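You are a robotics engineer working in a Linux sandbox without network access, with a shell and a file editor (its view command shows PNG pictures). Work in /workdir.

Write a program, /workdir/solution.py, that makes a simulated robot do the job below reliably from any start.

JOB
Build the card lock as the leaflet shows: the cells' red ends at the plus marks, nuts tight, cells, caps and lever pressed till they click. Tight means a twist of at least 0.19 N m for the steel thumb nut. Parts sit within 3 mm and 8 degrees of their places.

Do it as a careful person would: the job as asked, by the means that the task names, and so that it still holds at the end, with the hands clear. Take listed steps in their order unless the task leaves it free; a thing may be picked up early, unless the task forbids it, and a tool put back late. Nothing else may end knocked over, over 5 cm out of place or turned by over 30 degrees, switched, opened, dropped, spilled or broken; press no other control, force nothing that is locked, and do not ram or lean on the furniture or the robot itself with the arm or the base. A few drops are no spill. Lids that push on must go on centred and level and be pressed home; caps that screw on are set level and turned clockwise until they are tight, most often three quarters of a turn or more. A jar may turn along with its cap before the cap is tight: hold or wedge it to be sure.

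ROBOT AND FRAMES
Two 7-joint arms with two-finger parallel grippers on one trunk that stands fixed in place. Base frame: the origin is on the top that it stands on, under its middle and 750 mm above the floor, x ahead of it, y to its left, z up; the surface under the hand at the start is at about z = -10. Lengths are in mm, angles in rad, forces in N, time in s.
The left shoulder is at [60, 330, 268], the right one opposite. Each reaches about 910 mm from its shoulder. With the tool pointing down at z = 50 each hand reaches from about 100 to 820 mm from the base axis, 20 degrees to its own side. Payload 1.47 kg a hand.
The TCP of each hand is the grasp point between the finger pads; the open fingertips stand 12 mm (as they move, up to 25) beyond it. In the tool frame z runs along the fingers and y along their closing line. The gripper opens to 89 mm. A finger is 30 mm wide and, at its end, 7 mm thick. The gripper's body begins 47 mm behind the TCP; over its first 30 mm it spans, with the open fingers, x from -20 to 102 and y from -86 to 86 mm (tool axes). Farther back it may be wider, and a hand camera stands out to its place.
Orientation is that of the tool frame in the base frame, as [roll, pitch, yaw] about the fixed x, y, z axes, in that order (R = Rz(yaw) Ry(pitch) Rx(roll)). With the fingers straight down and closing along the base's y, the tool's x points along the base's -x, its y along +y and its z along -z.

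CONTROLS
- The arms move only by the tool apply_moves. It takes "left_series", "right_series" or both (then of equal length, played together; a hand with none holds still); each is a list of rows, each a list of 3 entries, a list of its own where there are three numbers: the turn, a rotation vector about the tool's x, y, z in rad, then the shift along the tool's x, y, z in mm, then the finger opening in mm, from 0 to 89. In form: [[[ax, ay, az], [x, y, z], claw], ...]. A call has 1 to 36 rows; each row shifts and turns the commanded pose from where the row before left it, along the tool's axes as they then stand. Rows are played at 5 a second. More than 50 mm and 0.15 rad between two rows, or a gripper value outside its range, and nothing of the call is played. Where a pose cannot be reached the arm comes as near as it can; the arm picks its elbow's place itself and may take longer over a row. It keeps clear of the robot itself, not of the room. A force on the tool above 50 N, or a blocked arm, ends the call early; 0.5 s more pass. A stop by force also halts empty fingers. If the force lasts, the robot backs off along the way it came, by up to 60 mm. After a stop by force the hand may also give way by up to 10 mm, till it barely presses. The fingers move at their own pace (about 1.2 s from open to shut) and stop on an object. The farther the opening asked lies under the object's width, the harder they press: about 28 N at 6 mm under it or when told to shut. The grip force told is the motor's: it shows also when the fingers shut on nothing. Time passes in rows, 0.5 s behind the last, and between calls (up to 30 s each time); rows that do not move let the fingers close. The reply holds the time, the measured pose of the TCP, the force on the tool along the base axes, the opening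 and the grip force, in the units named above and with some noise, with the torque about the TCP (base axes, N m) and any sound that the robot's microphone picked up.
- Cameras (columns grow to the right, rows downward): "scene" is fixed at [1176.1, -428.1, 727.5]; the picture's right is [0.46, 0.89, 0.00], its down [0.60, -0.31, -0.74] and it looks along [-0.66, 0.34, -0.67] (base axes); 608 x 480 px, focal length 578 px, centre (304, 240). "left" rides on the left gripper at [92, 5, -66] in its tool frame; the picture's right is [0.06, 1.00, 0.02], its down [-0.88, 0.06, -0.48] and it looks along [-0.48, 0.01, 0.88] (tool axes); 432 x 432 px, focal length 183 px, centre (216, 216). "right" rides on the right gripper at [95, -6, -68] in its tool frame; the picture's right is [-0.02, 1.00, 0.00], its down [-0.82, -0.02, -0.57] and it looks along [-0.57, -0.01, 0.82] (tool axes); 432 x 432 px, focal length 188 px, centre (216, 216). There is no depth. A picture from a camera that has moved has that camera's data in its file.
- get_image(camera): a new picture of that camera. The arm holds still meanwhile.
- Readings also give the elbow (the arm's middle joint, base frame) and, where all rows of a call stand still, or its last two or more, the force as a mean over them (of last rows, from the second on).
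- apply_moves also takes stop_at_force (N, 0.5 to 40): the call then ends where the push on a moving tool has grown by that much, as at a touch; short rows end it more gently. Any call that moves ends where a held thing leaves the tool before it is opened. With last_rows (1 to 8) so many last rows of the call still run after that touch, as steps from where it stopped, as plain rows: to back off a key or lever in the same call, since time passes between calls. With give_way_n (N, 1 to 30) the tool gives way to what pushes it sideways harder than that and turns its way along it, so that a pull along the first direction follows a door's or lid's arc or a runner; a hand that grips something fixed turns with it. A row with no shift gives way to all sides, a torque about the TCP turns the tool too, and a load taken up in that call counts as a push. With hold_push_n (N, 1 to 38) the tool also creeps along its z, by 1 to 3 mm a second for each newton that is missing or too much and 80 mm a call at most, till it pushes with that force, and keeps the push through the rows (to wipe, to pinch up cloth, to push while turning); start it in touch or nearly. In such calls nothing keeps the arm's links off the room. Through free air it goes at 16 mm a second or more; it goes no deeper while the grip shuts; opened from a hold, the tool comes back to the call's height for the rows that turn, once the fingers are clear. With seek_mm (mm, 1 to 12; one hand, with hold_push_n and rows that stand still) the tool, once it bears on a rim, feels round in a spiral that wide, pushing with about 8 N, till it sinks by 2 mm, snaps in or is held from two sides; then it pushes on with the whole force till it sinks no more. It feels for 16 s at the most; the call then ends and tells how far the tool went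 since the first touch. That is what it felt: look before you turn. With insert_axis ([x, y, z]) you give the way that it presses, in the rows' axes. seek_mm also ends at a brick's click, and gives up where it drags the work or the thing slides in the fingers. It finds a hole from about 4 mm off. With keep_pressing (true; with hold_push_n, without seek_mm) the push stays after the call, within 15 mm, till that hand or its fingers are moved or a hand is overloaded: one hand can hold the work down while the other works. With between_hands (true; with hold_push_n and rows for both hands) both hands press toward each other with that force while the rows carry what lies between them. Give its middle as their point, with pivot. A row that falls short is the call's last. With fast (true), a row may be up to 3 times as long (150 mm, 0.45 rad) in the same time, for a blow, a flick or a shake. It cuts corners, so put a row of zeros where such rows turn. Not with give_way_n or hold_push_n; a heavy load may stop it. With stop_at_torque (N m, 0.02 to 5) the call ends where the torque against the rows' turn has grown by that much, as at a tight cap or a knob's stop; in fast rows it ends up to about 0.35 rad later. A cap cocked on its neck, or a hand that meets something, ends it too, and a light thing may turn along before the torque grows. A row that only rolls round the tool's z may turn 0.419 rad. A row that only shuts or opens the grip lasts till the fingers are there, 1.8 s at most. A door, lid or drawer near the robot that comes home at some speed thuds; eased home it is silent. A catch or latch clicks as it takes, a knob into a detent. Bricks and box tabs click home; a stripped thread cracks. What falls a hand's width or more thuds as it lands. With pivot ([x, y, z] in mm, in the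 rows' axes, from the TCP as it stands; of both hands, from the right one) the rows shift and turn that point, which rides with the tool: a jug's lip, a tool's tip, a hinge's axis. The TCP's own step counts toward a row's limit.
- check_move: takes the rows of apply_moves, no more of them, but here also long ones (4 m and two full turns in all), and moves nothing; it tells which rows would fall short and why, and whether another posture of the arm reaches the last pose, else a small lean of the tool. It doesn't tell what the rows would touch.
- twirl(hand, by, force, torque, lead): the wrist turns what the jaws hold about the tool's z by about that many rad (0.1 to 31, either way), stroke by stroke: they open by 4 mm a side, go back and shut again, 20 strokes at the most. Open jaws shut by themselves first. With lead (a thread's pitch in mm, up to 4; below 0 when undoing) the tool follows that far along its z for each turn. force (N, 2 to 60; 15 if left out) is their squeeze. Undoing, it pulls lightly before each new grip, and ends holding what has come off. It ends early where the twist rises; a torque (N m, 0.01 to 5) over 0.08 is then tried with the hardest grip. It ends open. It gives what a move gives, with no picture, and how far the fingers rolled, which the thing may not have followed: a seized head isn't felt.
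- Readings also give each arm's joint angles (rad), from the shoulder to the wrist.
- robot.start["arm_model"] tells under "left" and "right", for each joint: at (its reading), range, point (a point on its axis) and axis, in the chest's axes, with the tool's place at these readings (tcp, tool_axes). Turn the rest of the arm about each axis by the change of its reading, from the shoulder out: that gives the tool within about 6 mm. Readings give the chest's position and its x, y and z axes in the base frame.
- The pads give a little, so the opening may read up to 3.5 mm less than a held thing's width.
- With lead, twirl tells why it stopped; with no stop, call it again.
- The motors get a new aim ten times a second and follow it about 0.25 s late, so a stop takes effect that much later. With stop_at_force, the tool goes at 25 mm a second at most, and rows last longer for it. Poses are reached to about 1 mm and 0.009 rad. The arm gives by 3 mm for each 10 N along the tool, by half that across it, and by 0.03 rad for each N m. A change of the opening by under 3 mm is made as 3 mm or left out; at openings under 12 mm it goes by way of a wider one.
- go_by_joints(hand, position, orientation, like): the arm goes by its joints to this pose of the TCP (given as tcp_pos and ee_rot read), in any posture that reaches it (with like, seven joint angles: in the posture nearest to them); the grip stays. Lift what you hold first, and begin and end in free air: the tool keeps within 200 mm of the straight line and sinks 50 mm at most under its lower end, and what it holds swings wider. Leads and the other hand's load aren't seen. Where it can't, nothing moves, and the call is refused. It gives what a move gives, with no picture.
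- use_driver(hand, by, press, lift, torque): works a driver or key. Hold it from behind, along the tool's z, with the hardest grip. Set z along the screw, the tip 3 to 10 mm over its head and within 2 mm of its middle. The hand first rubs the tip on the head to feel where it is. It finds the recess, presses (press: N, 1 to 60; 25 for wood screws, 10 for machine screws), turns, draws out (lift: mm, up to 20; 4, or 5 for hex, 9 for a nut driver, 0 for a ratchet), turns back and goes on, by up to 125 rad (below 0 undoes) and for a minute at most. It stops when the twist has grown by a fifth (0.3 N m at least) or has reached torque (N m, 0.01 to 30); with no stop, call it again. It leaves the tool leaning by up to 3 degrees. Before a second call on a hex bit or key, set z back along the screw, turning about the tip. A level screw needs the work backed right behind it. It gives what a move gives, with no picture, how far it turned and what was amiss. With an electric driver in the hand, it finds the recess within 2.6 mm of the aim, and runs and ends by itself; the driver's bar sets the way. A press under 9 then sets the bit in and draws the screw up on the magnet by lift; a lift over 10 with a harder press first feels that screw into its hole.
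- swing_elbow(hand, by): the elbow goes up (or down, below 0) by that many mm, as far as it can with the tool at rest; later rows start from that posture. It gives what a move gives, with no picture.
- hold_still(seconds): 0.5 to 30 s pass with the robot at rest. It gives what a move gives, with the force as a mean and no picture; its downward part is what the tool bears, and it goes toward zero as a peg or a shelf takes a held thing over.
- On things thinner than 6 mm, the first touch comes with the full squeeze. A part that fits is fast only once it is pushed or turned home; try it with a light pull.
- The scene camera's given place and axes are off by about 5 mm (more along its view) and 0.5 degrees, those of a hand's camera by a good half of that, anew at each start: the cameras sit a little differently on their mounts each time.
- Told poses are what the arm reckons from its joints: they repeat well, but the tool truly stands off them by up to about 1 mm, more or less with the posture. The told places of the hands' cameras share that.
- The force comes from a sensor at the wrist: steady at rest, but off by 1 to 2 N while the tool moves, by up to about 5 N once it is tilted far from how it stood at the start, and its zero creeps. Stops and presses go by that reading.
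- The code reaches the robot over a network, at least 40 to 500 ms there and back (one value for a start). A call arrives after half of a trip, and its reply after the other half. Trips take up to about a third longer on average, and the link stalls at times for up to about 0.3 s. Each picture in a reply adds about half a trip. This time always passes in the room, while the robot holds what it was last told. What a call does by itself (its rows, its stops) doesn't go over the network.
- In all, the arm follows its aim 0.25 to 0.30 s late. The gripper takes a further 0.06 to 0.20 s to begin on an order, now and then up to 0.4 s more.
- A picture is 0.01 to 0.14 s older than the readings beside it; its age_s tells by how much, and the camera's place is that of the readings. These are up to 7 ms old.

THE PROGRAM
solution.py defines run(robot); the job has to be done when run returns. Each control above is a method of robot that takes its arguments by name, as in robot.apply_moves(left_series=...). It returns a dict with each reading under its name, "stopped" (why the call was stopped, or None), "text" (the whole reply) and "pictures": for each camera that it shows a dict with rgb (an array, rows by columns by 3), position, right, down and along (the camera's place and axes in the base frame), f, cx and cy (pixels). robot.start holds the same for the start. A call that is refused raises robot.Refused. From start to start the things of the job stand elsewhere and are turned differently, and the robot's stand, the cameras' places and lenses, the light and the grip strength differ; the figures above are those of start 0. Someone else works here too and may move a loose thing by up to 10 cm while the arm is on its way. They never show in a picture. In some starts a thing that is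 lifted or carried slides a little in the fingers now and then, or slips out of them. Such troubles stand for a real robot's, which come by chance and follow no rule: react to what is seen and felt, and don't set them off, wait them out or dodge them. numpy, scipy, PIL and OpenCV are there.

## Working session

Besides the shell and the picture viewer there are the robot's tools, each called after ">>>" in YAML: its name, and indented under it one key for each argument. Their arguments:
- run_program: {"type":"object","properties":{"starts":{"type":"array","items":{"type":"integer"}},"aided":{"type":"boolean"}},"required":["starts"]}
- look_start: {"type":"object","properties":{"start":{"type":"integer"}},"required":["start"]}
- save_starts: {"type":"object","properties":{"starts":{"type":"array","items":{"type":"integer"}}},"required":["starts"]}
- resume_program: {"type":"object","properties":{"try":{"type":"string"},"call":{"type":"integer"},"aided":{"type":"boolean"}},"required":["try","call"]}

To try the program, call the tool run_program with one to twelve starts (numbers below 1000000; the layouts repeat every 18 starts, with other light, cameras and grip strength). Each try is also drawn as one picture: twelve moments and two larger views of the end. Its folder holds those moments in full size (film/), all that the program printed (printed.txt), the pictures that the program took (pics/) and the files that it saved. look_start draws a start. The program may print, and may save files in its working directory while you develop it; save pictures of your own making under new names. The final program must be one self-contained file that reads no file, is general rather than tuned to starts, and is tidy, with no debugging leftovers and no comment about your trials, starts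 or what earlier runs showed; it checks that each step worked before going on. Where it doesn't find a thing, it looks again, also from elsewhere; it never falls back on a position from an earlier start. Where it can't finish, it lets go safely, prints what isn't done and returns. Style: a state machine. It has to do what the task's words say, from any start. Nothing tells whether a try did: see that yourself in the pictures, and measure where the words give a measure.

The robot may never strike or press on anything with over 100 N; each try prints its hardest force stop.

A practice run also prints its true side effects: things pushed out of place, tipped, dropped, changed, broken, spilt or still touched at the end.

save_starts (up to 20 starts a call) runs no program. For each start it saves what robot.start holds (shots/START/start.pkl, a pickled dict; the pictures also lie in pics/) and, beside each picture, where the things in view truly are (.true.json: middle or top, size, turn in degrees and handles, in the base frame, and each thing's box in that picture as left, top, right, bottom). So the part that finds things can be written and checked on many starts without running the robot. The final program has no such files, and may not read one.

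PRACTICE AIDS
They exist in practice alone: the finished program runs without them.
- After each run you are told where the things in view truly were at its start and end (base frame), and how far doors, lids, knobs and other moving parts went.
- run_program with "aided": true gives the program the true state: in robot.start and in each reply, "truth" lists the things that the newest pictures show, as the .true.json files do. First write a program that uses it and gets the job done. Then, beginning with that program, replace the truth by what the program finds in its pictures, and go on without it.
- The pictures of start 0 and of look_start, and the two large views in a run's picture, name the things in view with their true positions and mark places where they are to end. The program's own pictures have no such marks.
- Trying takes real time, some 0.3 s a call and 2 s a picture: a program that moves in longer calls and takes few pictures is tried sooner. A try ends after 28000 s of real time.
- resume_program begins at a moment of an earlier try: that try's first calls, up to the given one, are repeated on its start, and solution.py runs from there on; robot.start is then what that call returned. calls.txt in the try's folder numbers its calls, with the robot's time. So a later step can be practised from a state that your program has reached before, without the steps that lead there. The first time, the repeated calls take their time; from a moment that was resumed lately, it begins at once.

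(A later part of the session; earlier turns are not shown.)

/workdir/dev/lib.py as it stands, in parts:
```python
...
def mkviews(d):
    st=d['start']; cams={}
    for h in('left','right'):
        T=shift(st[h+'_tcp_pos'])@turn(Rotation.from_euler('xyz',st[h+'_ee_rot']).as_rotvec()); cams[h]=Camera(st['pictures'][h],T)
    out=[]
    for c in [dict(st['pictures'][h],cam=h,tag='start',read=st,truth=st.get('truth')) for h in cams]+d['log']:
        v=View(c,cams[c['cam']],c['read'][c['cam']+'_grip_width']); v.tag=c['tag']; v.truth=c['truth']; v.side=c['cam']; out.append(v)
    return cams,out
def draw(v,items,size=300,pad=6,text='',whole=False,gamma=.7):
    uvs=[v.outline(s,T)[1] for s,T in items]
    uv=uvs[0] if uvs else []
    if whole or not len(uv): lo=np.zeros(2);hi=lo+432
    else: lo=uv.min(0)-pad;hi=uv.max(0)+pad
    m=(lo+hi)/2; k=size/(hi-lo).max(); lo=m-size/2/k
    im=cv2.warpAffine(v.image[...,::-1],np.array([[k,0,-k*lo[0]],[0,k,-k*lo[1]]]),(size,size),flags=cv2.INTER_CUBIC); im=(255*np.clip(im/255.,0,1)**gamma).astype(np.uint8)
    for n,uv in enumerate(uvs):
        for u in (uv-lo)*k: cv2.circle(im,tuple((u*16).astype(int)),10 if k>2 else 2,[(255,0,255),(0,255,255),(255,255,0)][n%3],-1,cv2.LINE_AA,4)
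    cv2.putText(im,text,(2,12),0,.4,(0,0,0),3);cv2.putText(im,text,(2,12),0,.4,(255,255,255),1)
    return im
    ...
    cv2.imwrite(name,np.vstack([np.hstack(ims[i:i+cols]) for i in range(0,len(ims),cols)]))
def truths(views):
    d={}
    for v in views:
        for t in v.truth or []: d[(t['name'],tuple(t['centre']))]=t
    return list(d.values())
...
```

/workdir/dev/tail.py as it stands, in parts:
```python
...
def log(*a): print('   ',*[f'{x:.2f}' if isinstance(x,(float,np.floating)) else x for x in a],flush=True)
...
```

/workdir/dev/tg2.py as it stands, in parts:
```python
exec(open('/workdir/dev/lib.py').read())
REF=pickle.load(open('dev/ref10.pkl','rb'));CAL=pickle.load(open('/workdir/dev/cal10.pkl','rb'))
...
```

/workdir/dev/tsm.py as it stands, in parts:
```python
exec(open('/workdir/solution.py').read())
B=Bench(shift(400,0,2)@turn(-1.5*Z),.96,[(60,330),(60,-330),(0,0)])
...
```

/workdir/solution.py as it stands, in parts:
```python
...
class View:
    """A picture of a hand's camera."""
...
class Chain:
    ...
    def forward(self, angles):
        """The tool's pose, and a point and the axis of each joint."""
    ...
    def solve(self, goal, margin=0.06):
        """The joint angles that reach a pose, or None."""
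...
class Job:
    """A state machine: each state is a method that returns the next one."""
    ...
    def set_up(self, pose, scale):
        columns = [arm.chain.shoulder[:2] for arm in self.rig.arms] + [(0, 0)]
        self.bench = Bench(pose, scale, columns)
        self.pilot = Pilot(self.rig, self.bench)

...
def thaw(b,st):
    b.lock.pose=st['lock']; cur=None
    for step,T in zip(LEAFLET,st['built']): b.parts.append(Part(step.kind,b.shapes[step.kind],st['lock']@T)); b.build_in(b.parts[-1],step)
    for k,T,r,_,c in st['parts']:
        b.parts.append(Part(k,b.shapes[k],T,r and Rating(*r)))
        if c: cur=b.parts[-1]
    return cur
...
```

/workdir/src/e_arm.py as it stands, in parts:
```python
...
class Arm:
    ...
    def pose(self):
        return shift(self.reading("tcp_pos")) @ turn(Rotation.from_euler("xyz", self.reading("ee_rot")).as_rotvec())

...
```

```bash
cd /workdir; for n in 17 6 7 8; do echo "== $n"; awk '/locate circuit/{f=1} f' runs/014_start$n/printed.txt | grep -E "lowered|sought|SEAT|twirl|push|touch|SOUND|Setback" | sed -E 's/stopped in row [0-9]+ \((left|right) hand\)/stop/; s/the (left|right) tool went since the first touch//; s/; the commanded pose.*//; s/it sank and bears again, or is held from two sides/SANK/' | tr -s ' ' | cut -c1-330 | head -$([ $n = 17 ] && echo 45 || echo 26); done
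```

```text
== 17
 lowered -1.00 [ 0.31 0.21 -0.06] [-0.4 -0.5 2.2] 
 SEAT circuit [0.25 0.23 0.5 ] [-0.01 -0.32 0. ] 0.04 <m0.52 e0.52 p0.77 s1.00>
 lowered -1.00 [-0.45 -0.12 0.38] [-0.5 0.9 2.7] 
 SEAT motor [0.5 0.21 0.11] [ 0.05 -0.21 0. ] -0.01 <m0.42 e0.48 p0.81 s0.72>
 lowered -0.34 [-0.23 0.31 0.35] [ 0.3 -0.2 -0.4] 
 SEAT cassette [-0.38 -0.08 0.56] [-0.04 0.11 0. ] 0.12 <m0.56 e0.60 p0.90 s0.85>
 lowered -1.00 [ 0.35 -0.14 -0.86] [0.2 0.3 0.5] 
 SEAT spindle [-0.13 -0.18 -2.29] [ 0.05 0.91 -0. ] -0.85 <m0.27 e0.43 p0.31 s0.68>
 lowered -1.00 [-0.03 0.04 -0.02] [-0.3 0.3 -0.2] 
 SEAT cover [-0.26 -0.03 0.01] [-0.04 0.09 0. ] 0.18 <m0.55 e0.64 p0.88 s0.66>
 lowered -0.39 [-0.17 0.02 5.35] [-0.4 0.1 -0.2] stop
 twirl [-0.76 0.97 2.67] fingers rolled: 12.601 ; strokes: 5
 twirl [-0.52 1.19 -0.62] fingers rolled: 12.601 ; strokes: 6
 twirl [-0.18 1.12 -0.92] fingers rolled: 11.118 ; strokes: 6 ; stopped: the twist at the wrist rose to the torque asked for
 SEAT nut [0.34 0.6 0.27] [ 1.78 -0.39 0. ] 7.44 <m0.43 e0.45 p0.89 s0.89>
 lowered -1.00 [-0.06 0.46 5.14] [ 0.8 -0.9 -2.4] stop
 twirl [-4.89 -0.8 8.41] fingers rolled: 12.392 ; strokes: 5
 twirl [-7.9 0.31 10.51] fingers rolled: 12.566 ; strokes: 5
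 twirl [-11.95 -1.72 13.31] fingers rolled: 0.0 ; strokes: 0 ; stopped: the grip shut on nothing
 SEAT nut [-1.61 9.49 12.42] [11.83 1.54 -0. ] 39.47 <m0.05 e0.09 p0.56 s0.98>
 lowered -0.93 [0.36 0.35 1.41] [-0.1 -0.2 0.4] stop
 SEAT cap [-0.15 0.12 1.95] [ 0.22 0.13 -0. ] 0.01 <m0.65 e0.65 p0.75 s0.99>
 touch [-0.04 0.07 1.89] [-0.4 -0.2 0.3] stop
 push [0.46 0.27 1.59] [-5.6 -4. 14.7] 
 SOUND 478 apply_moves snap
 push [0.06 0.07 0.79] [-11. -8.8 26.6] heard: snap
 SEAT cap [ 0.08 -0.02 0.8 ] [ 0.11 0.05 -0. ] -0.89 <m0.65 e0.65 p0.74 s0.99>
 lowered -0.89 [-0.15 0.47 2.03] [-0.4 -0.3 0.2] stop
 SEAT lens [-0.16 0.33 2.85] [ 0.07 0.96 -0. ] 20.05 <m0.59 e0.59 p0.75 s1.00>
 touch [-0.42 0.07 1.9 ] [-0.6 -0.4 0.7] stop
 SOUND 519 apply_moves snap
 push [-0.32 0.57 0.3 ] [-6.5 -5.5 14.9] heard: snap
 SEAT lens [ 0.11 -0.09 1.48] [ 0. 0.14 -0. ] 20.90 <m0.58 e0.58 p0.79 s1.00>
 lowered -1.00 [ 0.79 0.91 22.79] [0.3 0.4 0.2] stop
 sought [ 2.18 0.56 21.79] : [-0.4, -1.1, -0.8]
 SEAT lever [ 2.99 -0.19 22.99] [ 0.73 -0.94 0. ] -1.03 <m-0.07 e0.05 p0.30 s0.94>
 touch [ 0.72 -0.08 -2.83] [ 0.3 0.1 -0.6] 
 push [ 1.92 -3.38 -20.13] [-1.4 1.6 15.4] 
 push [ 2.22 -4.48 -20.23] [-4.1 4.4 25. ] 
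 push [ 2.62 -5.18 -20.13] [-8.3 10.6 38.6] 
 SEAT lever [ 1.13 3.08 18.99] [ 0.06 -1.63 0. ] -2.58 <m-0.09 e0.03 p0.30 s0.93>
== 6
 lowered 0.06 [-0.17 0.36 0.13] [-0.5 -0.6 1.6] 
 SEAT circuit [ 0.03 -0.02 0.08] [ 0.27 -0.09 0. ] -0.38 <m0.49 e0.48 p0.77 s1.04>
 lowered 0.29 [0.03 0.73 0.56] [-0.4 -0.3 1.1] 
 SEAT motor [-0.42 0.09 0.42] [ 0.11 0.14 -0. ] 0.07 <m0.51 e0.52 p0.69 s1.00>
 lowered -0.34 [ 2.82 -0.25 6.25] [1.1 2.9 0.3] stop
 sought [5.84 1.49 6.35] : [-1.4, 3.5, 0.0]
 SEAT cassette [8.92 4.26 8.11] [ 3.71 -8.72 0. ] -2.90 <m0.23 e0.24 p0.74 s0.92>
 lowered -1.00 [-0.71 0.03 13.69] [-0.7 -0.7 1. ] stop: the held thing left the tool
 sought [ 2.07 -0.62 -10.71] : [-3.3, 1.6, -1.3]
 SEAT spindle [ -1.37 -2.63 -10.81] [ 2.08 -2.8 0. ] 1.13 <m-0.02 e0.07 p0.38 s0.44>
 lowered -1.00 [-0.2 -0.24 0.5 ] [-0.3 0. -1.8] stop
 SEAT cover [-0.24 -0.46 0.46] [ 0.19 0.21 -0. ] -0.24 <m0.56 e0.66 p0.87 s0.67>
 lowered -0.50 [-0.06 -0.29 5.08] [-0.5 -0.2 0.8] stop
 twirl [-3.25 3.12 0.26] fingers rolled: 12.601 ; strokes: 5
 twirl [-2.52 1.99 0.07] fingers rolled: 12.601 ; strokes: 5
 twirl [-2.97 0.56 -0.3 ] fingers rolled: 7.557 ; strokes: 5 ; stopped: the twist at the wrist rose to the torque asked for
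 SEAT nut [ 0.28 -0.92 0.46] [-1.98 0.87 0. ] 23.30 <m0.41 e0.42 p0.97 s0.90>
 lowered -1.00 [-0.27 0.62 4.52] [ 0. 0.3 -2.4] stop
 twirl [-0.52 -0.88 4.55] fingers rolled: 12.601 ; strokes: 5
 twirl [-0.71 -1.15 2.16] fingers rolled: 12.601 ; strokes: 5
 twirl [-0.06 -1.25 0.23] fingers rolled: 9.146 ; strokes: 5 ; stopped: the twist at the wrist rose to the torque asked for
 SEAT nut [ 0.47 0.17 -0.08] [ 5.56 -3.22 0. ] -36.95 <m0.44 e0.45 p0.96 s0.91>
 lowered -0.71 [0.07 0.08 2.45] [-0.1 -0.7 1.6] stop
 SEAT cap [ 0.18 -0.34 2.17] [-0.57 -0.09 0. ] 42.65 <m0.54 e0.54 p0.75 s0.99>
 touch [-0.18 -0.02 1.43] [-0.2 0. 1.6] stop
 push [ 0.52 -0.62 1.13] [-4.5 5.2 15.2] 
== 7
 lowered -1.00 [ 0.5 0.08 11.33] [-0.2 0.8 1.4] stop
 sought [-1.36 3.12 11.13] : [2.9, 1.8, -0.2]
 SEAT circuit [-22.99 6.67 8.9 ] [-1.78 0.51 0. ] -2.58 <m0.00 e0.13 p0.29 s0.95>
 lowered -0.86 [0.33 0.06 0.18] [-0.3 1.5 2. ] 
 SEAT motor [0.53 0.01 0.38] [-0.38 -0.75 0. ] -0.15 <m0.49 e0.51 p0.79 s0.91>
 lowered 0.09 [ 0.12 -0.37 0.74] [0.3 0.7 0.4] 
 SEAT cassette [-0.35 -0.14 0.41] [-0.12 0.5 0. ] 0.42 <m0.58 e0.61 p0.93 s0.85>
Setback: no spindle is seen
 lowered -1.00 [-0.39 0.26 -0.49] [ 0.5 2.3 -0.1] 
 SEAT spindle [-0.07 -0.08 -2.5 ] [-0.22 0.38 0. ] -0.60 <m0.30 e0.35 p0.71 s0.68>
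 lowered -1.00 [ 0.04 1.04 11.83] [ 1.1 -0.2 -2.2] stop
 sought [-1.67 -5.41 7.73] : [-6.7, 1.9, -3.7] ; stop: SANK
 SEAT cover [-1.49 0.9 9.87] [ 4.48 -0.11 0. ] 0.03 <m0.61 e0.67 p0.92 s0.78>
 lowered -1.00 [-0.08 -0.48 4.56] [ 0.1 1.8 -1.3] stop
 twirl [3.76 0.86 3.25] fingers rolled: 12.601 ; strokes: 6
 twirl [3.43 4.5 5.02] fingers rolled: 1.955 ; strokes: 3 ; stopped: the grip shut on nothing
 SEAT nut [-0.4 0.31 4.49] [ 5.44 3.92 -0. ] 44.32 <m0.42 e0.43 p0.90 s0.90>
 lowered -0.50 [ 0.23 -0.67 16.28] [0.2 0.3 0.1] stop
 twirl [10.11 -3.09 18.57] fingers rolled: 1.047 ; strokes: 1 ; stopped: the grip shut on nothing
 SEAT nut [ 2.93 12.65 18.78] [ 26.99 -12.35 0. ] 44.47 <m-0.06 e0.05 p0.35 s0.98>
== 8
 lowered -1.00 [-0. -0.63 2.06] [-0.4 -0.5 0.4] stop
 SEAT circuit [-0.21 0.46 0.55] [-0. 0.04 0. ] 0.34 <m0.60 e0.58 p0.82 s1.04>
 lowered 0.58 [ 0.72 -0.88 1.16] [-0.3 0.6 2.5] 
 SEAT motor [-0.54 0.2 0.43] [ 0.07 0.18 -0. ] 0.01 <m0.52 e0.57 p0.54 s0.99>
 lowered -0.18 [0.09 0.23 0.43] [ 0.5 -0.5 -0.2] 
 SEAT cassette [-0.55 0.5 0.52] [ 0.28 0.3 -0. ] 0.03 <m0.61 e0.64 p0.97 s0.85>
 lowered -1.00 [ 0.17 0.12 -1.33] [-0.2 0.2 0. ] 
 SEAT spindle [ 0.67 -0.27 -1.53] [ 0.67 -0.03 0. ] 0.05 <m0.27 e0.41 p0.37 s0.68>
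 lowered -1.00 [-0.59 -0.52 0.47] [-0.2 0.4 -1.5] stop
 SEAT cover [-0.86 0.22 0.13] [ 0.14 -0.03 0. ] -0.12 <m0.56 e0.68 p0.86 s0.62>
 lowered -0.60 [ 0.19 -0.04 15.48] [-0.4 0.2 0.4] stop
 twirl [-0.75 0.49 13.17] fingers rolled: 12.601 ; strokes: 5
 twirl [ 0.88 0.91 17.97] fingers rolled: 0.0 ; strokes: 0 ; stopped: the grip shut on nothing
 SEAT nut [-1.31 -0.34 10.08] [ 1.63 -0.58 0. ] 0.81 <m0.29 e0.29 p0.72 s0.99>
 SOUND 428 go_by_joints thud
Setback: the right hand was stopped: stopped (right hand): the held thing left the tool
Setback: no grasp on the nut
Setback: no grasp on the nut
```

```bash
cd /workdir && cat > show.sh <<'E'
#!/bin/bash
# show.sh RUN FROM_REGEX TO_REGEX [GREP]
f=runs/$1/log.txt; [ -f $f ] || f=runs/$1/printed.txt
awk "/$2/{f=1} /$3/{if(f)exit} f" $f | grep -E "${4:-.}" | sed -E 's/stopped in row [0-9]+ \((left|right) hand\)/stop/; s/the (left|right) tool went since the first touch//; s/; the commanded pose.*//; s/it sank and bears again, or is held from two sides/SANK/' | tr -s ' ' | sed 's/\[ /[/g; s/ \]/]/g' | cut -c1-250
E
chmod +x show.sh; for n in 6 7; do ./show.sh 014_start$n "find_ch" "locate spindle" "track|locate|anchor" | sed 's/aim err.*//'; done; ./show.sh 014_start6 "choose_grasp cassette" "locate spindle" | grep -v track
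```

```text
[49 t106 cpu66 v24] locate cell
 anchor [0.03 0.34 0.12] [0.01 0.01 -0.03] 
 track 0 [-0.12 0.16 0.] -0.03 <m0.42 e0.45 p0.86 s0.80>
 track 0 [-0.09 0.02 0.] -0.02 <m0.41 e0.44 p0.85 s0.79>
[97 t212 cpu70 v34] locate cell
 anchor [-0.07 0.39 0.28] [0.04 -0.02 0.01] 
 track 0 [-0.16 0.19 0.] 0.05 <m0.39 e0.40 p0.84 s0.89>
 track 0 [-0.13 -0.13 0.] -0.04 <m0.41 e0.43 p0.83 s0.88>
[143 t289 cpu75 v44] locate cell
 anchor [-0.69 -0.1 0.05] [-0. -0. -0.06] 
 track 0 [0.38 -0.05 0.] 0.01 <m0.40 e0.46 p0.80 s0.69>
 track 0 [-0.08 0.03 -0.] -0.02 <m0.39 e0.46 p0.84 s0.66>
[189 t366 cpu79 v54] locate cell
 anchor [0.09 -0.27 0.02] [0.02 -0.01 0.] 
 track 0 [-0.02 -0.1 -0.] 0.01 <m0.34 e0.39 p0.79 s0.66>
 track 0 [0.09 -0.08 0.] 0.03 <m0.30 e0.39 p0.82 s0.53>
[231 t438 cpu83 v64] locate circuit
 anchor [0.19 -0.24 -0.1] [0.06 0.01 -0.03] 
 track 0 [0.21 0.16 0.] -0.01 <m0.36 e0.43 p0.77 s0.63>
[260 t486 cpu87 v72] locate motor
 anchor [-0.21 0.19 0.08] [0.01 0. -0.05] 
 track 0 [-0.04 -0.04 0.] 0.05 <m0.36 e0.46 p0.76 s0.53>
[292 t545 cpu90 v80] locate cassette
[302 t565 cpu92 v84] locate cassette
 anchor [-0.17 0.26 -0.25] [-0.01 0. 0.03] 
 track 0 [0.23 -0.17 0.] -0.03 <m-0.06 e0.06 p0.28 s0.75>
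 track 3 [-3.79 -7.94 0.] 1.12 <m0.08 e0.19 p0.40 s0.68>
 track 8 [-19.56 -8.34 -0.] 1.16 <m0.38 e0.45 p0.73 s0.66>
[47 t82 cpu66 v24] locate cell
 anchor [0.11 0.42 0.02] [-0.02 -0. 0.01] 
 track 0 [0.15 0.11 -0.] -0.01 <m0.33 e0.38 p0.81 s0.71>
 track 0 [0.02 0.11 -0.] -0.06 <m0.37 e0.41 p0.82 s0.76>
[93 t181 cpu70 v34] locate cell
 anchor [-0.16 0.26 -0.09] [-0.01 -0.01 0.02] 
 track 0 [-0.48 0.04 0.] -0.00 <m0.31 e0.37 p0.81 s0.61>
 track 0 [0.04 -0.18 0.] -0.00 <m0.32 e0.38 p0.81 s0.61>
[141 t250 cpu74 v44] locate cell
 anchor [0.19 -0.22 -0.01] [-0.02 0. 0.03] 
 track 0 [-0.05 0.1 -0.] 0.03 <m0.35 e0.42 p0.82 s0.62>
 track 0 [0.25 -0.01 0.] 0.04 <m0.35 e0.41 p0.81 s0.69>
[186 t317 cpu78 v54] locate cell
 anchor [-0.16 -0.03 0.04] [-0.02 -0.01 -0.02] 
 track 0 [0.23 -0.06 0.] -0.01 <m0.32 e0.38 p0.79 s0.61>
 track 0 [-0.26 -0.03 0.] -0.02 <m0.34 e0.41 p0.78 s0.61>
[229 t376 cpu82 v64] locate circuit
[240 t395 cpu84 v68] locate circuit
 anchor [-0.1 0.06 0.04] [0. -0. -0.03] 
 track 0 [0.07 -0.17 -0.] -0.13 <m0.06 e0.14 p0.47 s0.66>
 track 3 [2.52 -2.72 -0.] -2.69 <m0.15 e0.23 p0.56 s0.65>
 track 8 [19.75 -3.81 0.] -2.66 <m0.35 e0.42 p0.78 s0.65>
[270 t457 cpu89 v76] locate motor
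 anchor [0.1 -0.15 0.3] [-0.08 -0.01 -0.03] 
 track 0 [-0.29 0.09 -0.] -0.10 <m0.31 e0.36 p0.64 s0.82>
[300 t506 cpu92 v84] locate cassette
 anchor [0.17 -0.11 -0.36] [0.01 -0.01 -0.] 
 track 0 [0.12 0.06 -0.] 0.00 <m0.27 e0.31 p0.67 s0.77>
[298 t557 cpu92 v83] choose_grasp cassette
 grasp True right 0.64 tilt 0.00 [0. 0. 6.77] 52.87 44.87
[301 t565 cpu92 v83] pick cassette
 pregrasp [0.17 0.08 -0.02] <m-0.08 e0.00 p0.43 s0.92> <m-0.08 e-0.00 p0.43 s0.92>
[302 t565 cpu92 v84] locate cassette
 close 20 cassette [270.8 329.5 10.5] z [-0. -0. 1.] <m0.64 e0.64 p0.90 s1.00> err [-0.2 0.5 0.5] tilt 0 yaw 75.0
 close 20 cassette [270.6 329.5 10.2] z [0.02 0. -1.] <m0.41 e0.56 p0.77 s0.45> err [-0.4 0.5 0.2] tilt 0 yaw 75.0
 close 20 cassette [261.8 333.1 17.2] z [-0.93 0.26 -0.25] <m0.22 e0.30 p0.56 s0.63> err [-9.2 4.1 7.2] tilt 0 yaw 75.0
[309 t582 cpu93 v87] choose_grasp cassette
 grasp True right 0.64 tilt 0.00 [0. 0. 6.77] 52.87 44.87
[312 t589 cpu94 v87] pick cassette
 pregrasp [0.19 0.16 0.02] <m0.61 e0.62 p0.91 s0.92> <m0.61 e0.63 p0.90 s0.92>
 width 35.30 34.87 27.5 [-0.1 -0.1 0.4]
 hold [-0.31 0.15 -0.1] [0.18 -0.07 -0.05] <m0.59 e0.67 p0.92 s0.72>
[318 t597 cpu94 v89] insert cassette
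 hold [0.06 0.04 0.04] [-0.7 -0.73 0.53] <m-0.09 e-0.01 p0.38 s0.72>
 anchor [-0.17 0.26 -0.25] [-0.01 0. 0.03] aim err [0.85 2.91 2.14]
 lowered -0.34 [2.82 -0.25 6.25] [1.1 2.9 0.3] stop
 sought [5.84 1.49 6.35] : [-1.4, 3.5, 0.0]
[327 t628 cpu94 v90] inspect cassette
 SEAT cassette [8.92 4.26 8.11] [3.71 -8.72 0.] -2.90 <m0.23 e0.24 p0.74 s0.92>
 seat cassette [370.2 -93.5 50.6] z [-0.05 0.16 0.99] <m0.23 e0.24 p0.74 s0.92> err [1.2 1.5 -4.4] tilt 38 yaw -115.0
```

```bash
cd /workdir && sed -n 296,303p runs/014_start6/calls.txt; cat > dev/ld.py <<'E'
exec(open('/workdir/solution.py').read())
import sys
class R: pass
def load(run,call=None,name=None):
    d=pickle.load(open(f'/workdir/runs/{run}/log.pkl','rb'))
    st=[s for s in d['states'] if (call is None or s['call']==call) and (name is None or s['name']==name)][-1]
    r=R(); r.start=d['start']
    for c in r.start['pictures'].values(): c['rgb']=np.full((432,432,3),128,np.uint8)
    job=Job(r); job.set_up(st['pose'],st['scale']); job.steps=job.steps[len(job.steps)-st['left']:]; job.part=thaw(job.bench,st)
    for a,x in zip(job.rig.arms,st['arms']): a.camera.fix,a.camera.casts,a.parked,a.aim,a.opening=x
    def view(i):
        p=d['views'][i]; a=min(job.rig.arms,key=lambda a:np.abs(a.camera.mount-p['mount']).sum())
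        v=View(dict(p,rgb=cv2.imdecode(p['png'],1)),a.camera,p['opening']); v.truth=p['truth']; v.i=i; return v
    return job,view,st,d
_l=open('/workdir/dev/lib.py').read(); exec(_l[_l.index('def draw'):_l.index('def truths')])
E
cat > /tmp/t.py <<'E'
exec(open('/workdir/dev/ld.py').read())
for run,c0,c1 in (('014_start6',298,301),('014_start7',236,239)):
    job,view,st,d=load(run,c0); j2=load(run,c1)[0]
    for a,b in zip(job.rig.arms,j2.rig.arms):
        print(a.side,a.aim[:3,3],b.aim[:3,3]); q0,q1=a.chain.solve(a.aim),a.chain.solve(b.aim); print(q0,q1)
        print([a.chain.forward(q)[0][:3,3].round().tolist() for q in np.linspace(q0,q1,9)])
E
OMP_NUM_THREADS=1 python /tmp/t.py; grep -E "^\[2[23]" runs/014_start7/printed.txt
```

```text
296 555.5 s get_image
297 557.3 s go_by_joints
298 557.5 s get_image
299 561.1 s go_by_joints
300 565.1 s go_by_joints
301 565.3 s check_move
302 565.5 s get_image
303 569.7 s go_by_joints
left [261.04 391.61  61.85] [290.3  539.98 317.9 ]
[-0.44 -0.38  0.    2.93  0.23  0.85 -1.14] [-0.74 -0.57  0.    2.3   0.    1.41 -0.04]
[[261.0, 392.0, 62.0], [280.0, 411.0, 88.0], [294.0, 431.0, 117.0], [304.0, 451.0, 147.0], [310.0, 472.0, 179.0], [311.0, 491.0, 213.0], [308.0, 509.0, 247.0], [301.0, 526.0, 282.0], [290.0, 540.0, 318.0]]
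right [ 290.1  -540.02  317.9 ] [280.38 323.54  73.87]
[-0.74 -0.57  0.    2.3  -0.    1.41 -0.04] [ 1.25  0.96  0.    1.04 -0.    1.14 -0.04]
[[290.0, -540.0, 318.0], [383.0, -503.0, 323.0], [471.0, -432.0, 317.0], [540.0, -328.0, 301.0], [577.0, -197.0, 273.0], [572.0, -50.0, 236.0], [519.0, 97.0, 189.0], [420.0, 227.0, 135.0], [280.0, 324.0, 74.0]]
left [289.87 539.92 317.9 ] [ 343.49 -306.11   75.72]
[-0.74 -0.57  0.    2.3   0.    1.41 -0.04] [1.15 1.   0.   0.97 0.01 1.18 0.37]
[[290.0, 540.0, 318.0], [382.0, 507.0, 325.0], [471.0, 442.0, 320.0], [544.0, 345.0, 304.0], [588.0, 220.0, 277.0], [593.0, 77.0, 240.0], [554.0, -68.0, 193.0], [469.0, -201.0, 137.0], [343.0, -306.0, 76.0]]
right [ 412.07 -270.42   62.77] [ 290.13 -540.08  317.9 ]
[ 0.17 -0.05  0.    2.65  0.    0.54  1.74] [-0.74 -0.57  0.    2.3   0.    1.41 -0.04]
[[412.0, -270.0, 63.0], [423.0, -310.0, 92.0], [426.0, -352.0, 124.0], [422.0, -393.0, 156.0], [409.0, -433.0, 189.0], [388.0, -469.0, 222.0], [361.0, -499.0, 254.0], [327.0, -524.0, 287.0], [290.0, -540.0, 318.0]]
[222 t369 cpu81 v62] inspect cell
[229 t376 cpu82 v64] locate circuit
[236 t387 cpu83 v67] choose_grasp circuit
[239 t395 cpu84 v67] pick circuit
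```

```bash
cd /workdir && ls && wc -l src/*.py dev/*.py mk.py && cat mk.py && cat src/a_geom.py src/b_solid.py
```

```text
ba.py
crops.py
dev
mk.py
mont.py
ortho0.py
pics
runs
shots
show.sh
solution.py
src
start0
tab.py
v
   114 src/a_geom.py
   146 src/b_solid.py
   132 src/c_kit.py
   330 src/d_sight.py
   157 src/e_arm.py
   279 src/f_bench.py
   242 src/g_pilot.py
   321 src/h_job.py
    97 dev/base0.py
    27 dev/fitch.py
    36 dev/fitp.py
    15 dev/ld.py
    40 dev/lib.py
    41 dev/t1.py
    37 dev/t2.py
    41 dev/t3.py
    24 dev/t4.py
    72 dev/tail.py
    13 dev/tch.py
    15 dev/tfail.py
    20 dev/tg2.py
    17 dev/tgrasp.py
    16 dev/tsearch.py
     5 dev/tsm.py
    13 dev/tsteel.py
    68 dev/vis0.py
    11 mk.py
  2329 total
# usage: mk.py [stop=EXPR] [resume=RUN:CALL]
import sys,glob,pickle,zlib,base64
s=''.join(open(f).read() for f in sorted(glob.glob('/workdir/src/*.py')))+open('/workdir/dev/tail.py').read()
for a in sys.argv[1:]:
    k,v=a.split('=',1)
    if k=='stop': s+=f'STOP=lambda job,name: {v}\n'
    if k=='add': s+=open(v).read()
    if k=='resume':
        r,c=v.split(':'); d=pickle.load(open(f'/workdir/runs/{r}/log.pkl','rb')); st=[x for x in d['states'] if x['call']==int(c) and x['name']=='locate'][0]
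        s+=f'RESUME={base64.b64encode(zlib.compress(pickle.dumps((d["start"],st))))!r}\n'
open('/workdir/solution.py','w').write(s); compile(s,'s','exec')
"""Builds the card lock that the leaflet shows, with two arms and their hand cameras.

Lengths are in mm, angles in rad, forces in N. A pose is a 4 x 4 matrix.
"""
import bisect
import functools
import itertools
from dataclasses import dataclass, field

import cv2
import numpy as np
from scipy import ndimage
from scipy.spatial.transform import Rotation

# ---------------------------------------------------------------------------
# Poses
# ---------------------------------------------------------------------------

X, Y, Z = np.eye(3)
ORIGIN = np.zeros(3)


def shift(x, y=None, z=None):
    """The pose that shifts by a vector, or by x, y and z."""
    pose = np.eye(4)
    pose[:3, 3] = x if y is None else (x, y, z)
    return pose


def turn(vector):
    """The pose that turns by a rotation vector."""
    pose = np.eye(4)
    pose[:3, :3] = cv2.Rodrigues(np.asarray(vector, float))[0]
    return pose


def frame(x, y, z, origin):
    pose = np.eye(4)
    pose[:3] = np.column_stack([x, y, z, origin])
    return pose


def inverse(pose):
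    return frame(*pose[:3, :3], -pose[:3, :3].T @ pose[:3, 3])


def place(pose, points):
    """Points given in the pose's frame, as seen from outside it."""
    return np.asarray(points, float) @ pose[:3, :3].T + pose[:3, 3]


def rotvec(pose):
    return Rotation.from_matrix(pose[:3, :3]).as_rotvec()


def swing(pose, vector, about=None):
    """The pose turned by an outer rotation vector about a point, by default its own origin."""
    about = pose[:3, 3] if about is None else about
    return shift(about) @ turn(vector) @ shift(-about) @ pose


def length(vectors):
    return np.linalg.norm(vectors, axis=-1)


def unit(vectors):
    return vectors / np.maximum(length(vectors), 1e-9)[..., None]


def arc(a, b):
    """The rotation vector that takes direction a to direction b the shortest way."""
    axis = np.cross(a, b)
    if length(axis) < 1e-9:
        return ORIGIN if a @ b > 0 else np.pi * across(a)[0]
    return unit(axis) * np.arctan2(length(axis), a @ b)


def across(axis):
    """Two unit vectors square to an axis and to each other."""
    first = unit(np.cross(axis, X if abs(axis[0]) < 0.8 else Y))
    return first, np.cross(axis, first)


def skew(v):
    return np.array([[0, -v[2], v[1]], [v[2], 0, -v[0]], [-v[1], v[0], 0]])


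def spaced(low, high, step):
    """The middles of equal pieces, each about a step long, between two values."""
    count = max(1, round((high - low) / step))
    return low + (np.arange(count) + 0.5) * (high - low) / count


def fan(count, whole=2 * np.pi):
    return np.arange(count) * whole / count

def thinned(rows, most):
    """At most so many of the rows, evenly picked."""
    if len(rows) <= most:
        return rows
    return rows[np.sort((np.arange(most) * 0.618034 % 1 * len(rows)).astype(int))]


def lattice(reach, step):
    """The points of a square grid that lie within a circle."""
    line = np.arange(-int(reach / step), int(reach / step) + 1) * step
    points = np.array(list(itertools.product(line, line)), float)
    return points[length(points) <= reach + step / 2]


def ramp(values, zero, one):
    return np.clip((values - zero) / (one - zero), 0, 1)



# ---------------------------------------------------------------------------
# Shapes made of convex solids
# ---------------------------------------------------------------------------

EDGE_STEP = 1.5
SKIN_STEP = 3.0
RATED_POINTS = 600


@dataclass
class Solid:
    """A convex body. A flat one is a print or a hole on another's face."""
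    planes: np.ndarray
    edges: np.ndarray
    tangents: np.ndarray
    skin: np.ndarray
    paint: str
    barrel: tuple = None
    flat: bool = False

    def moved(self, pose):
        normals = self.planes[:, :3] @ pose[:3, :3].T
        barrel = self.barrel and (place(pose, self.barrel[0]), pose[:3, :3] @ self.barrel[1], *self.barrel[2:])
        return Solid(np.c_[normals, self.planes[:, 3] + normals @ pose[:3, 3]], place(pose, self.edges),
                     self.tangents @ pose[:3, :3].T, place(pose, self.skin), self.paint, barrel, self.flat)


def box(middle, size, paint):
    middle, half = np.array(middle, float), np.array(size) / 2
    axes = np.eye(3)
    planes = [[*(sign * axes[i]), sign * middle[i] + half[i]] for i in range(3) for sign in (-1, 1)]
    sides = [(-h, h) if h else (0,) for h in half]
    edges, tangents, skin = [], [], []
    for i, j, k in ((0, 1, 2), (1, 2, 0), (2, 0, 1)):
        if half[i] > 1:
            run = spaced(-half[i] + 0.7, half[i] - 0.7, max(EDGE_STEP, half[i] / 30))
            for a, b in itertools.product(sides[j], sides[k]):
                edges += list(middle + a * axes[j] + b * axes[k] + np.outer(run, axes[i]))
                tangents += [axes[i]] * len(run)
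        grid = [spaced(-half[n], half[n], max(SKIN_STEP, half[n] / 25)) for n in (j, k)]
        skin += [middle + a * axes[i] + b * axes[j] + c * axes[k]
                 for a, b, c in itertools.product(sides[i], *grid)]
    return Solid(np.array(planes), np.array(edges), np.array(tangents), np.array(skin), paint,
                 flat=half.min() == 0)


def rod(foot, axis, height, radius, paint, top_radius=None):
    """A cylinder or blunt cone; a disc where it has no height."""
    foot = np.array(foot, float)
    top_radius = radius if top_radius is None else top_radius
    slope = (radius - top_radius) / height if height else 0.0
    u, v = across(axis)

    def spokes(count):
        return np.outer(np.cos(fan(count)), u) + np.outer(np.sin(fan(count)), v)

    def ring(level, r, step):
        return foot + level * axis + r * spokes(max(8, round(2 * np.pi * r / step)))

    normals = unit(spokes(16) + slope * axis)
    planes = np.vstack([np.c_[normals, (normals * (foot + 0.99 * radius * spokes(16))).sum(1)],
                        [*-axis, -axis @ foot], [*axis, axis @ foot + height]])
    ends = {0.0: radius, float(height): top_radius}.items()
    edges = np.vstack([ring(level, r, EDGE_STEP) for level, r in ends])
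    skin = [ring(level, r, SKIN_STEP) for level, rim in ends for r in spaced(0, rim, SKIN_STEP)]
    if height:
        skin += [ring(level, radius - slope * level, SKIN_STEP) for level in spaced(0, height, SKIN_STEP)]
    return Solid(planes, edges, unit(np.cross(axis, edges - foot)), np.vstack(skin), paint,
                 (foot, axis, height, radius, slope) if height > 2 else None, flat=not height)


def disc(middle, radius, paint, axis=Z):
    return rod(middle, axis, 0, radius, paint)


class Shape:
    """A thing's outline and painted skin, at the size that its kit has."""

    def __init__(self, solids, scale=1.0):
        bodies = [s for s in solids if not s.flat]
        self.scale = scale
        self.planes = (np.vstack([s.planes for s in bodies]) * [1, 1, 1, scale]).astype(np.float32)
        self.firsts = np.cumsum([0] + [len(s.planes) for s in bodies[:-1]])
        self.barrels = [s.barrel for s in bodies if s.barrel]
        self.edges = np.vstack([s.edges for s in solids]) * scale
        self.tangents = np.vstack([s.tangents for s in solids])
        skin, paints = [], []
        for n, solid in enumerate(solids):
            bare = np.ones(len(solid.skin), bool)
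            for other in solids[n + 1:] + ([] if solid.flat else solids[:n]):
                bare &= (solid.skin @ other.planes[:, :3].T - other.planes[:, 3]).max(1) > 0.4
            skin.append(solid.skin[bare])
            paints += [solid.paint] * bare.sum()
        skin, paints = np.vstack(skin) * scale, np.array(paints)
        self.hull = np.vstack([skin, self.edges[::2]])
        self.paints = [paint for paint in dict.fromkeys(paints) if paint]
        patches = [thinned(skin[paints == paint], 160) for paint in self.paints]
        self.skin = np.vstack(patches)
        self.patches = np.repeat(np.arange(len(patches)), [len(patch) for patch in patches])
        self.low, self.high = self.edges.min(0), self.edges.max(0)
        self.middle = (self.low + self.high) / 2
        self.radius = length(self.edges - self.middle).max()
        self.usual = len(self.outline(np.array([90.0, 70.0, 300.0]), RATED_POINTS)[0])

    def gap(self, points):
        """About how far each point lies outside the shape; below 0 inside."""
        heights = self.planes[:, :3] @ points.T.astype(np.float32) - self.planes[:, 3:]
        return np.maximum.reduceat(heights, self.firsts).min(0)

    def meets(self, starts, ends, grown=0.0):
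        """The share of each straight way at which it first meets the shape; 1 where it does not."""
        normals = self.planes[:, :3]
        room = self.planes[:, 3:] + np.float32(grown) - normals @ starts.T.astype(np.float32)
        rate = normals @ (ends - starts).T.astype(np.float32)
        cross = room / np.where(rate == 0, np.float32(1e-9), rate)
        enter = np.maximum(np.maximum.reduceat(np.where(rate < 0, cross, 0), self.firsts), 0)
        leave = np.minimum.reduceat(np.where(rate >= 0, cross, 1), self.firsts)
        return np.where(enter < np.minimum(leave, 1), enter, 1).min(0)

    def hides(self, points, eye, grown=-0.3):
        """For each point, whether the shape lies between it and the eye."""
        return self.meets(points, eye, grown) < 1

    def may_hide(self, points, eye):
        """Like hides, but quick and rough: it goes by the shape's bounding box."""
        way = np.where(eye == points, 1e-9, eye - points)
        first, second = (self.low - 1 - points) / way, (self.high + 1 - points) / way
        return np.maximum(np.minimum(first, second).max(1), 0) < np.maximum(first, second).min(1)

    def outline(self, eye, most=9999):
        """The points and directions of the edges that show from an eye."""
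        points, tangents = [self.edges], [self.tangents]
        for foot, axis, height, radius, slope in self.barrels:
            sideways = np.cross(axis, eye / self.scale - foot)
            cosine = radius / max(length(sideways), 1e-6)
            if cosine < 0.9:
                levels = spaced(0.5, height - 0.5, EDGE_STEP)[:, None]
                for sign in (-1, 1):
                    spoke = cosine * np.cross(unit(sideways), axis) + sign * np.sqrt(1 - cosine ** 2) * unit(sideways)
                    points.append((foot + levels * axis + (radius - slope * levels) * spoke) * self.scale)
                    tangents.append(np.tile(unit(axis - slope * spoke), (len(levels), 1)))
        points, tangents = thinned(np.vstack(points), most), thinned(np.vstack(tangents), most)
        shows = ~self.hides(points, eye)
        return points[shows], tangents[shows]
```

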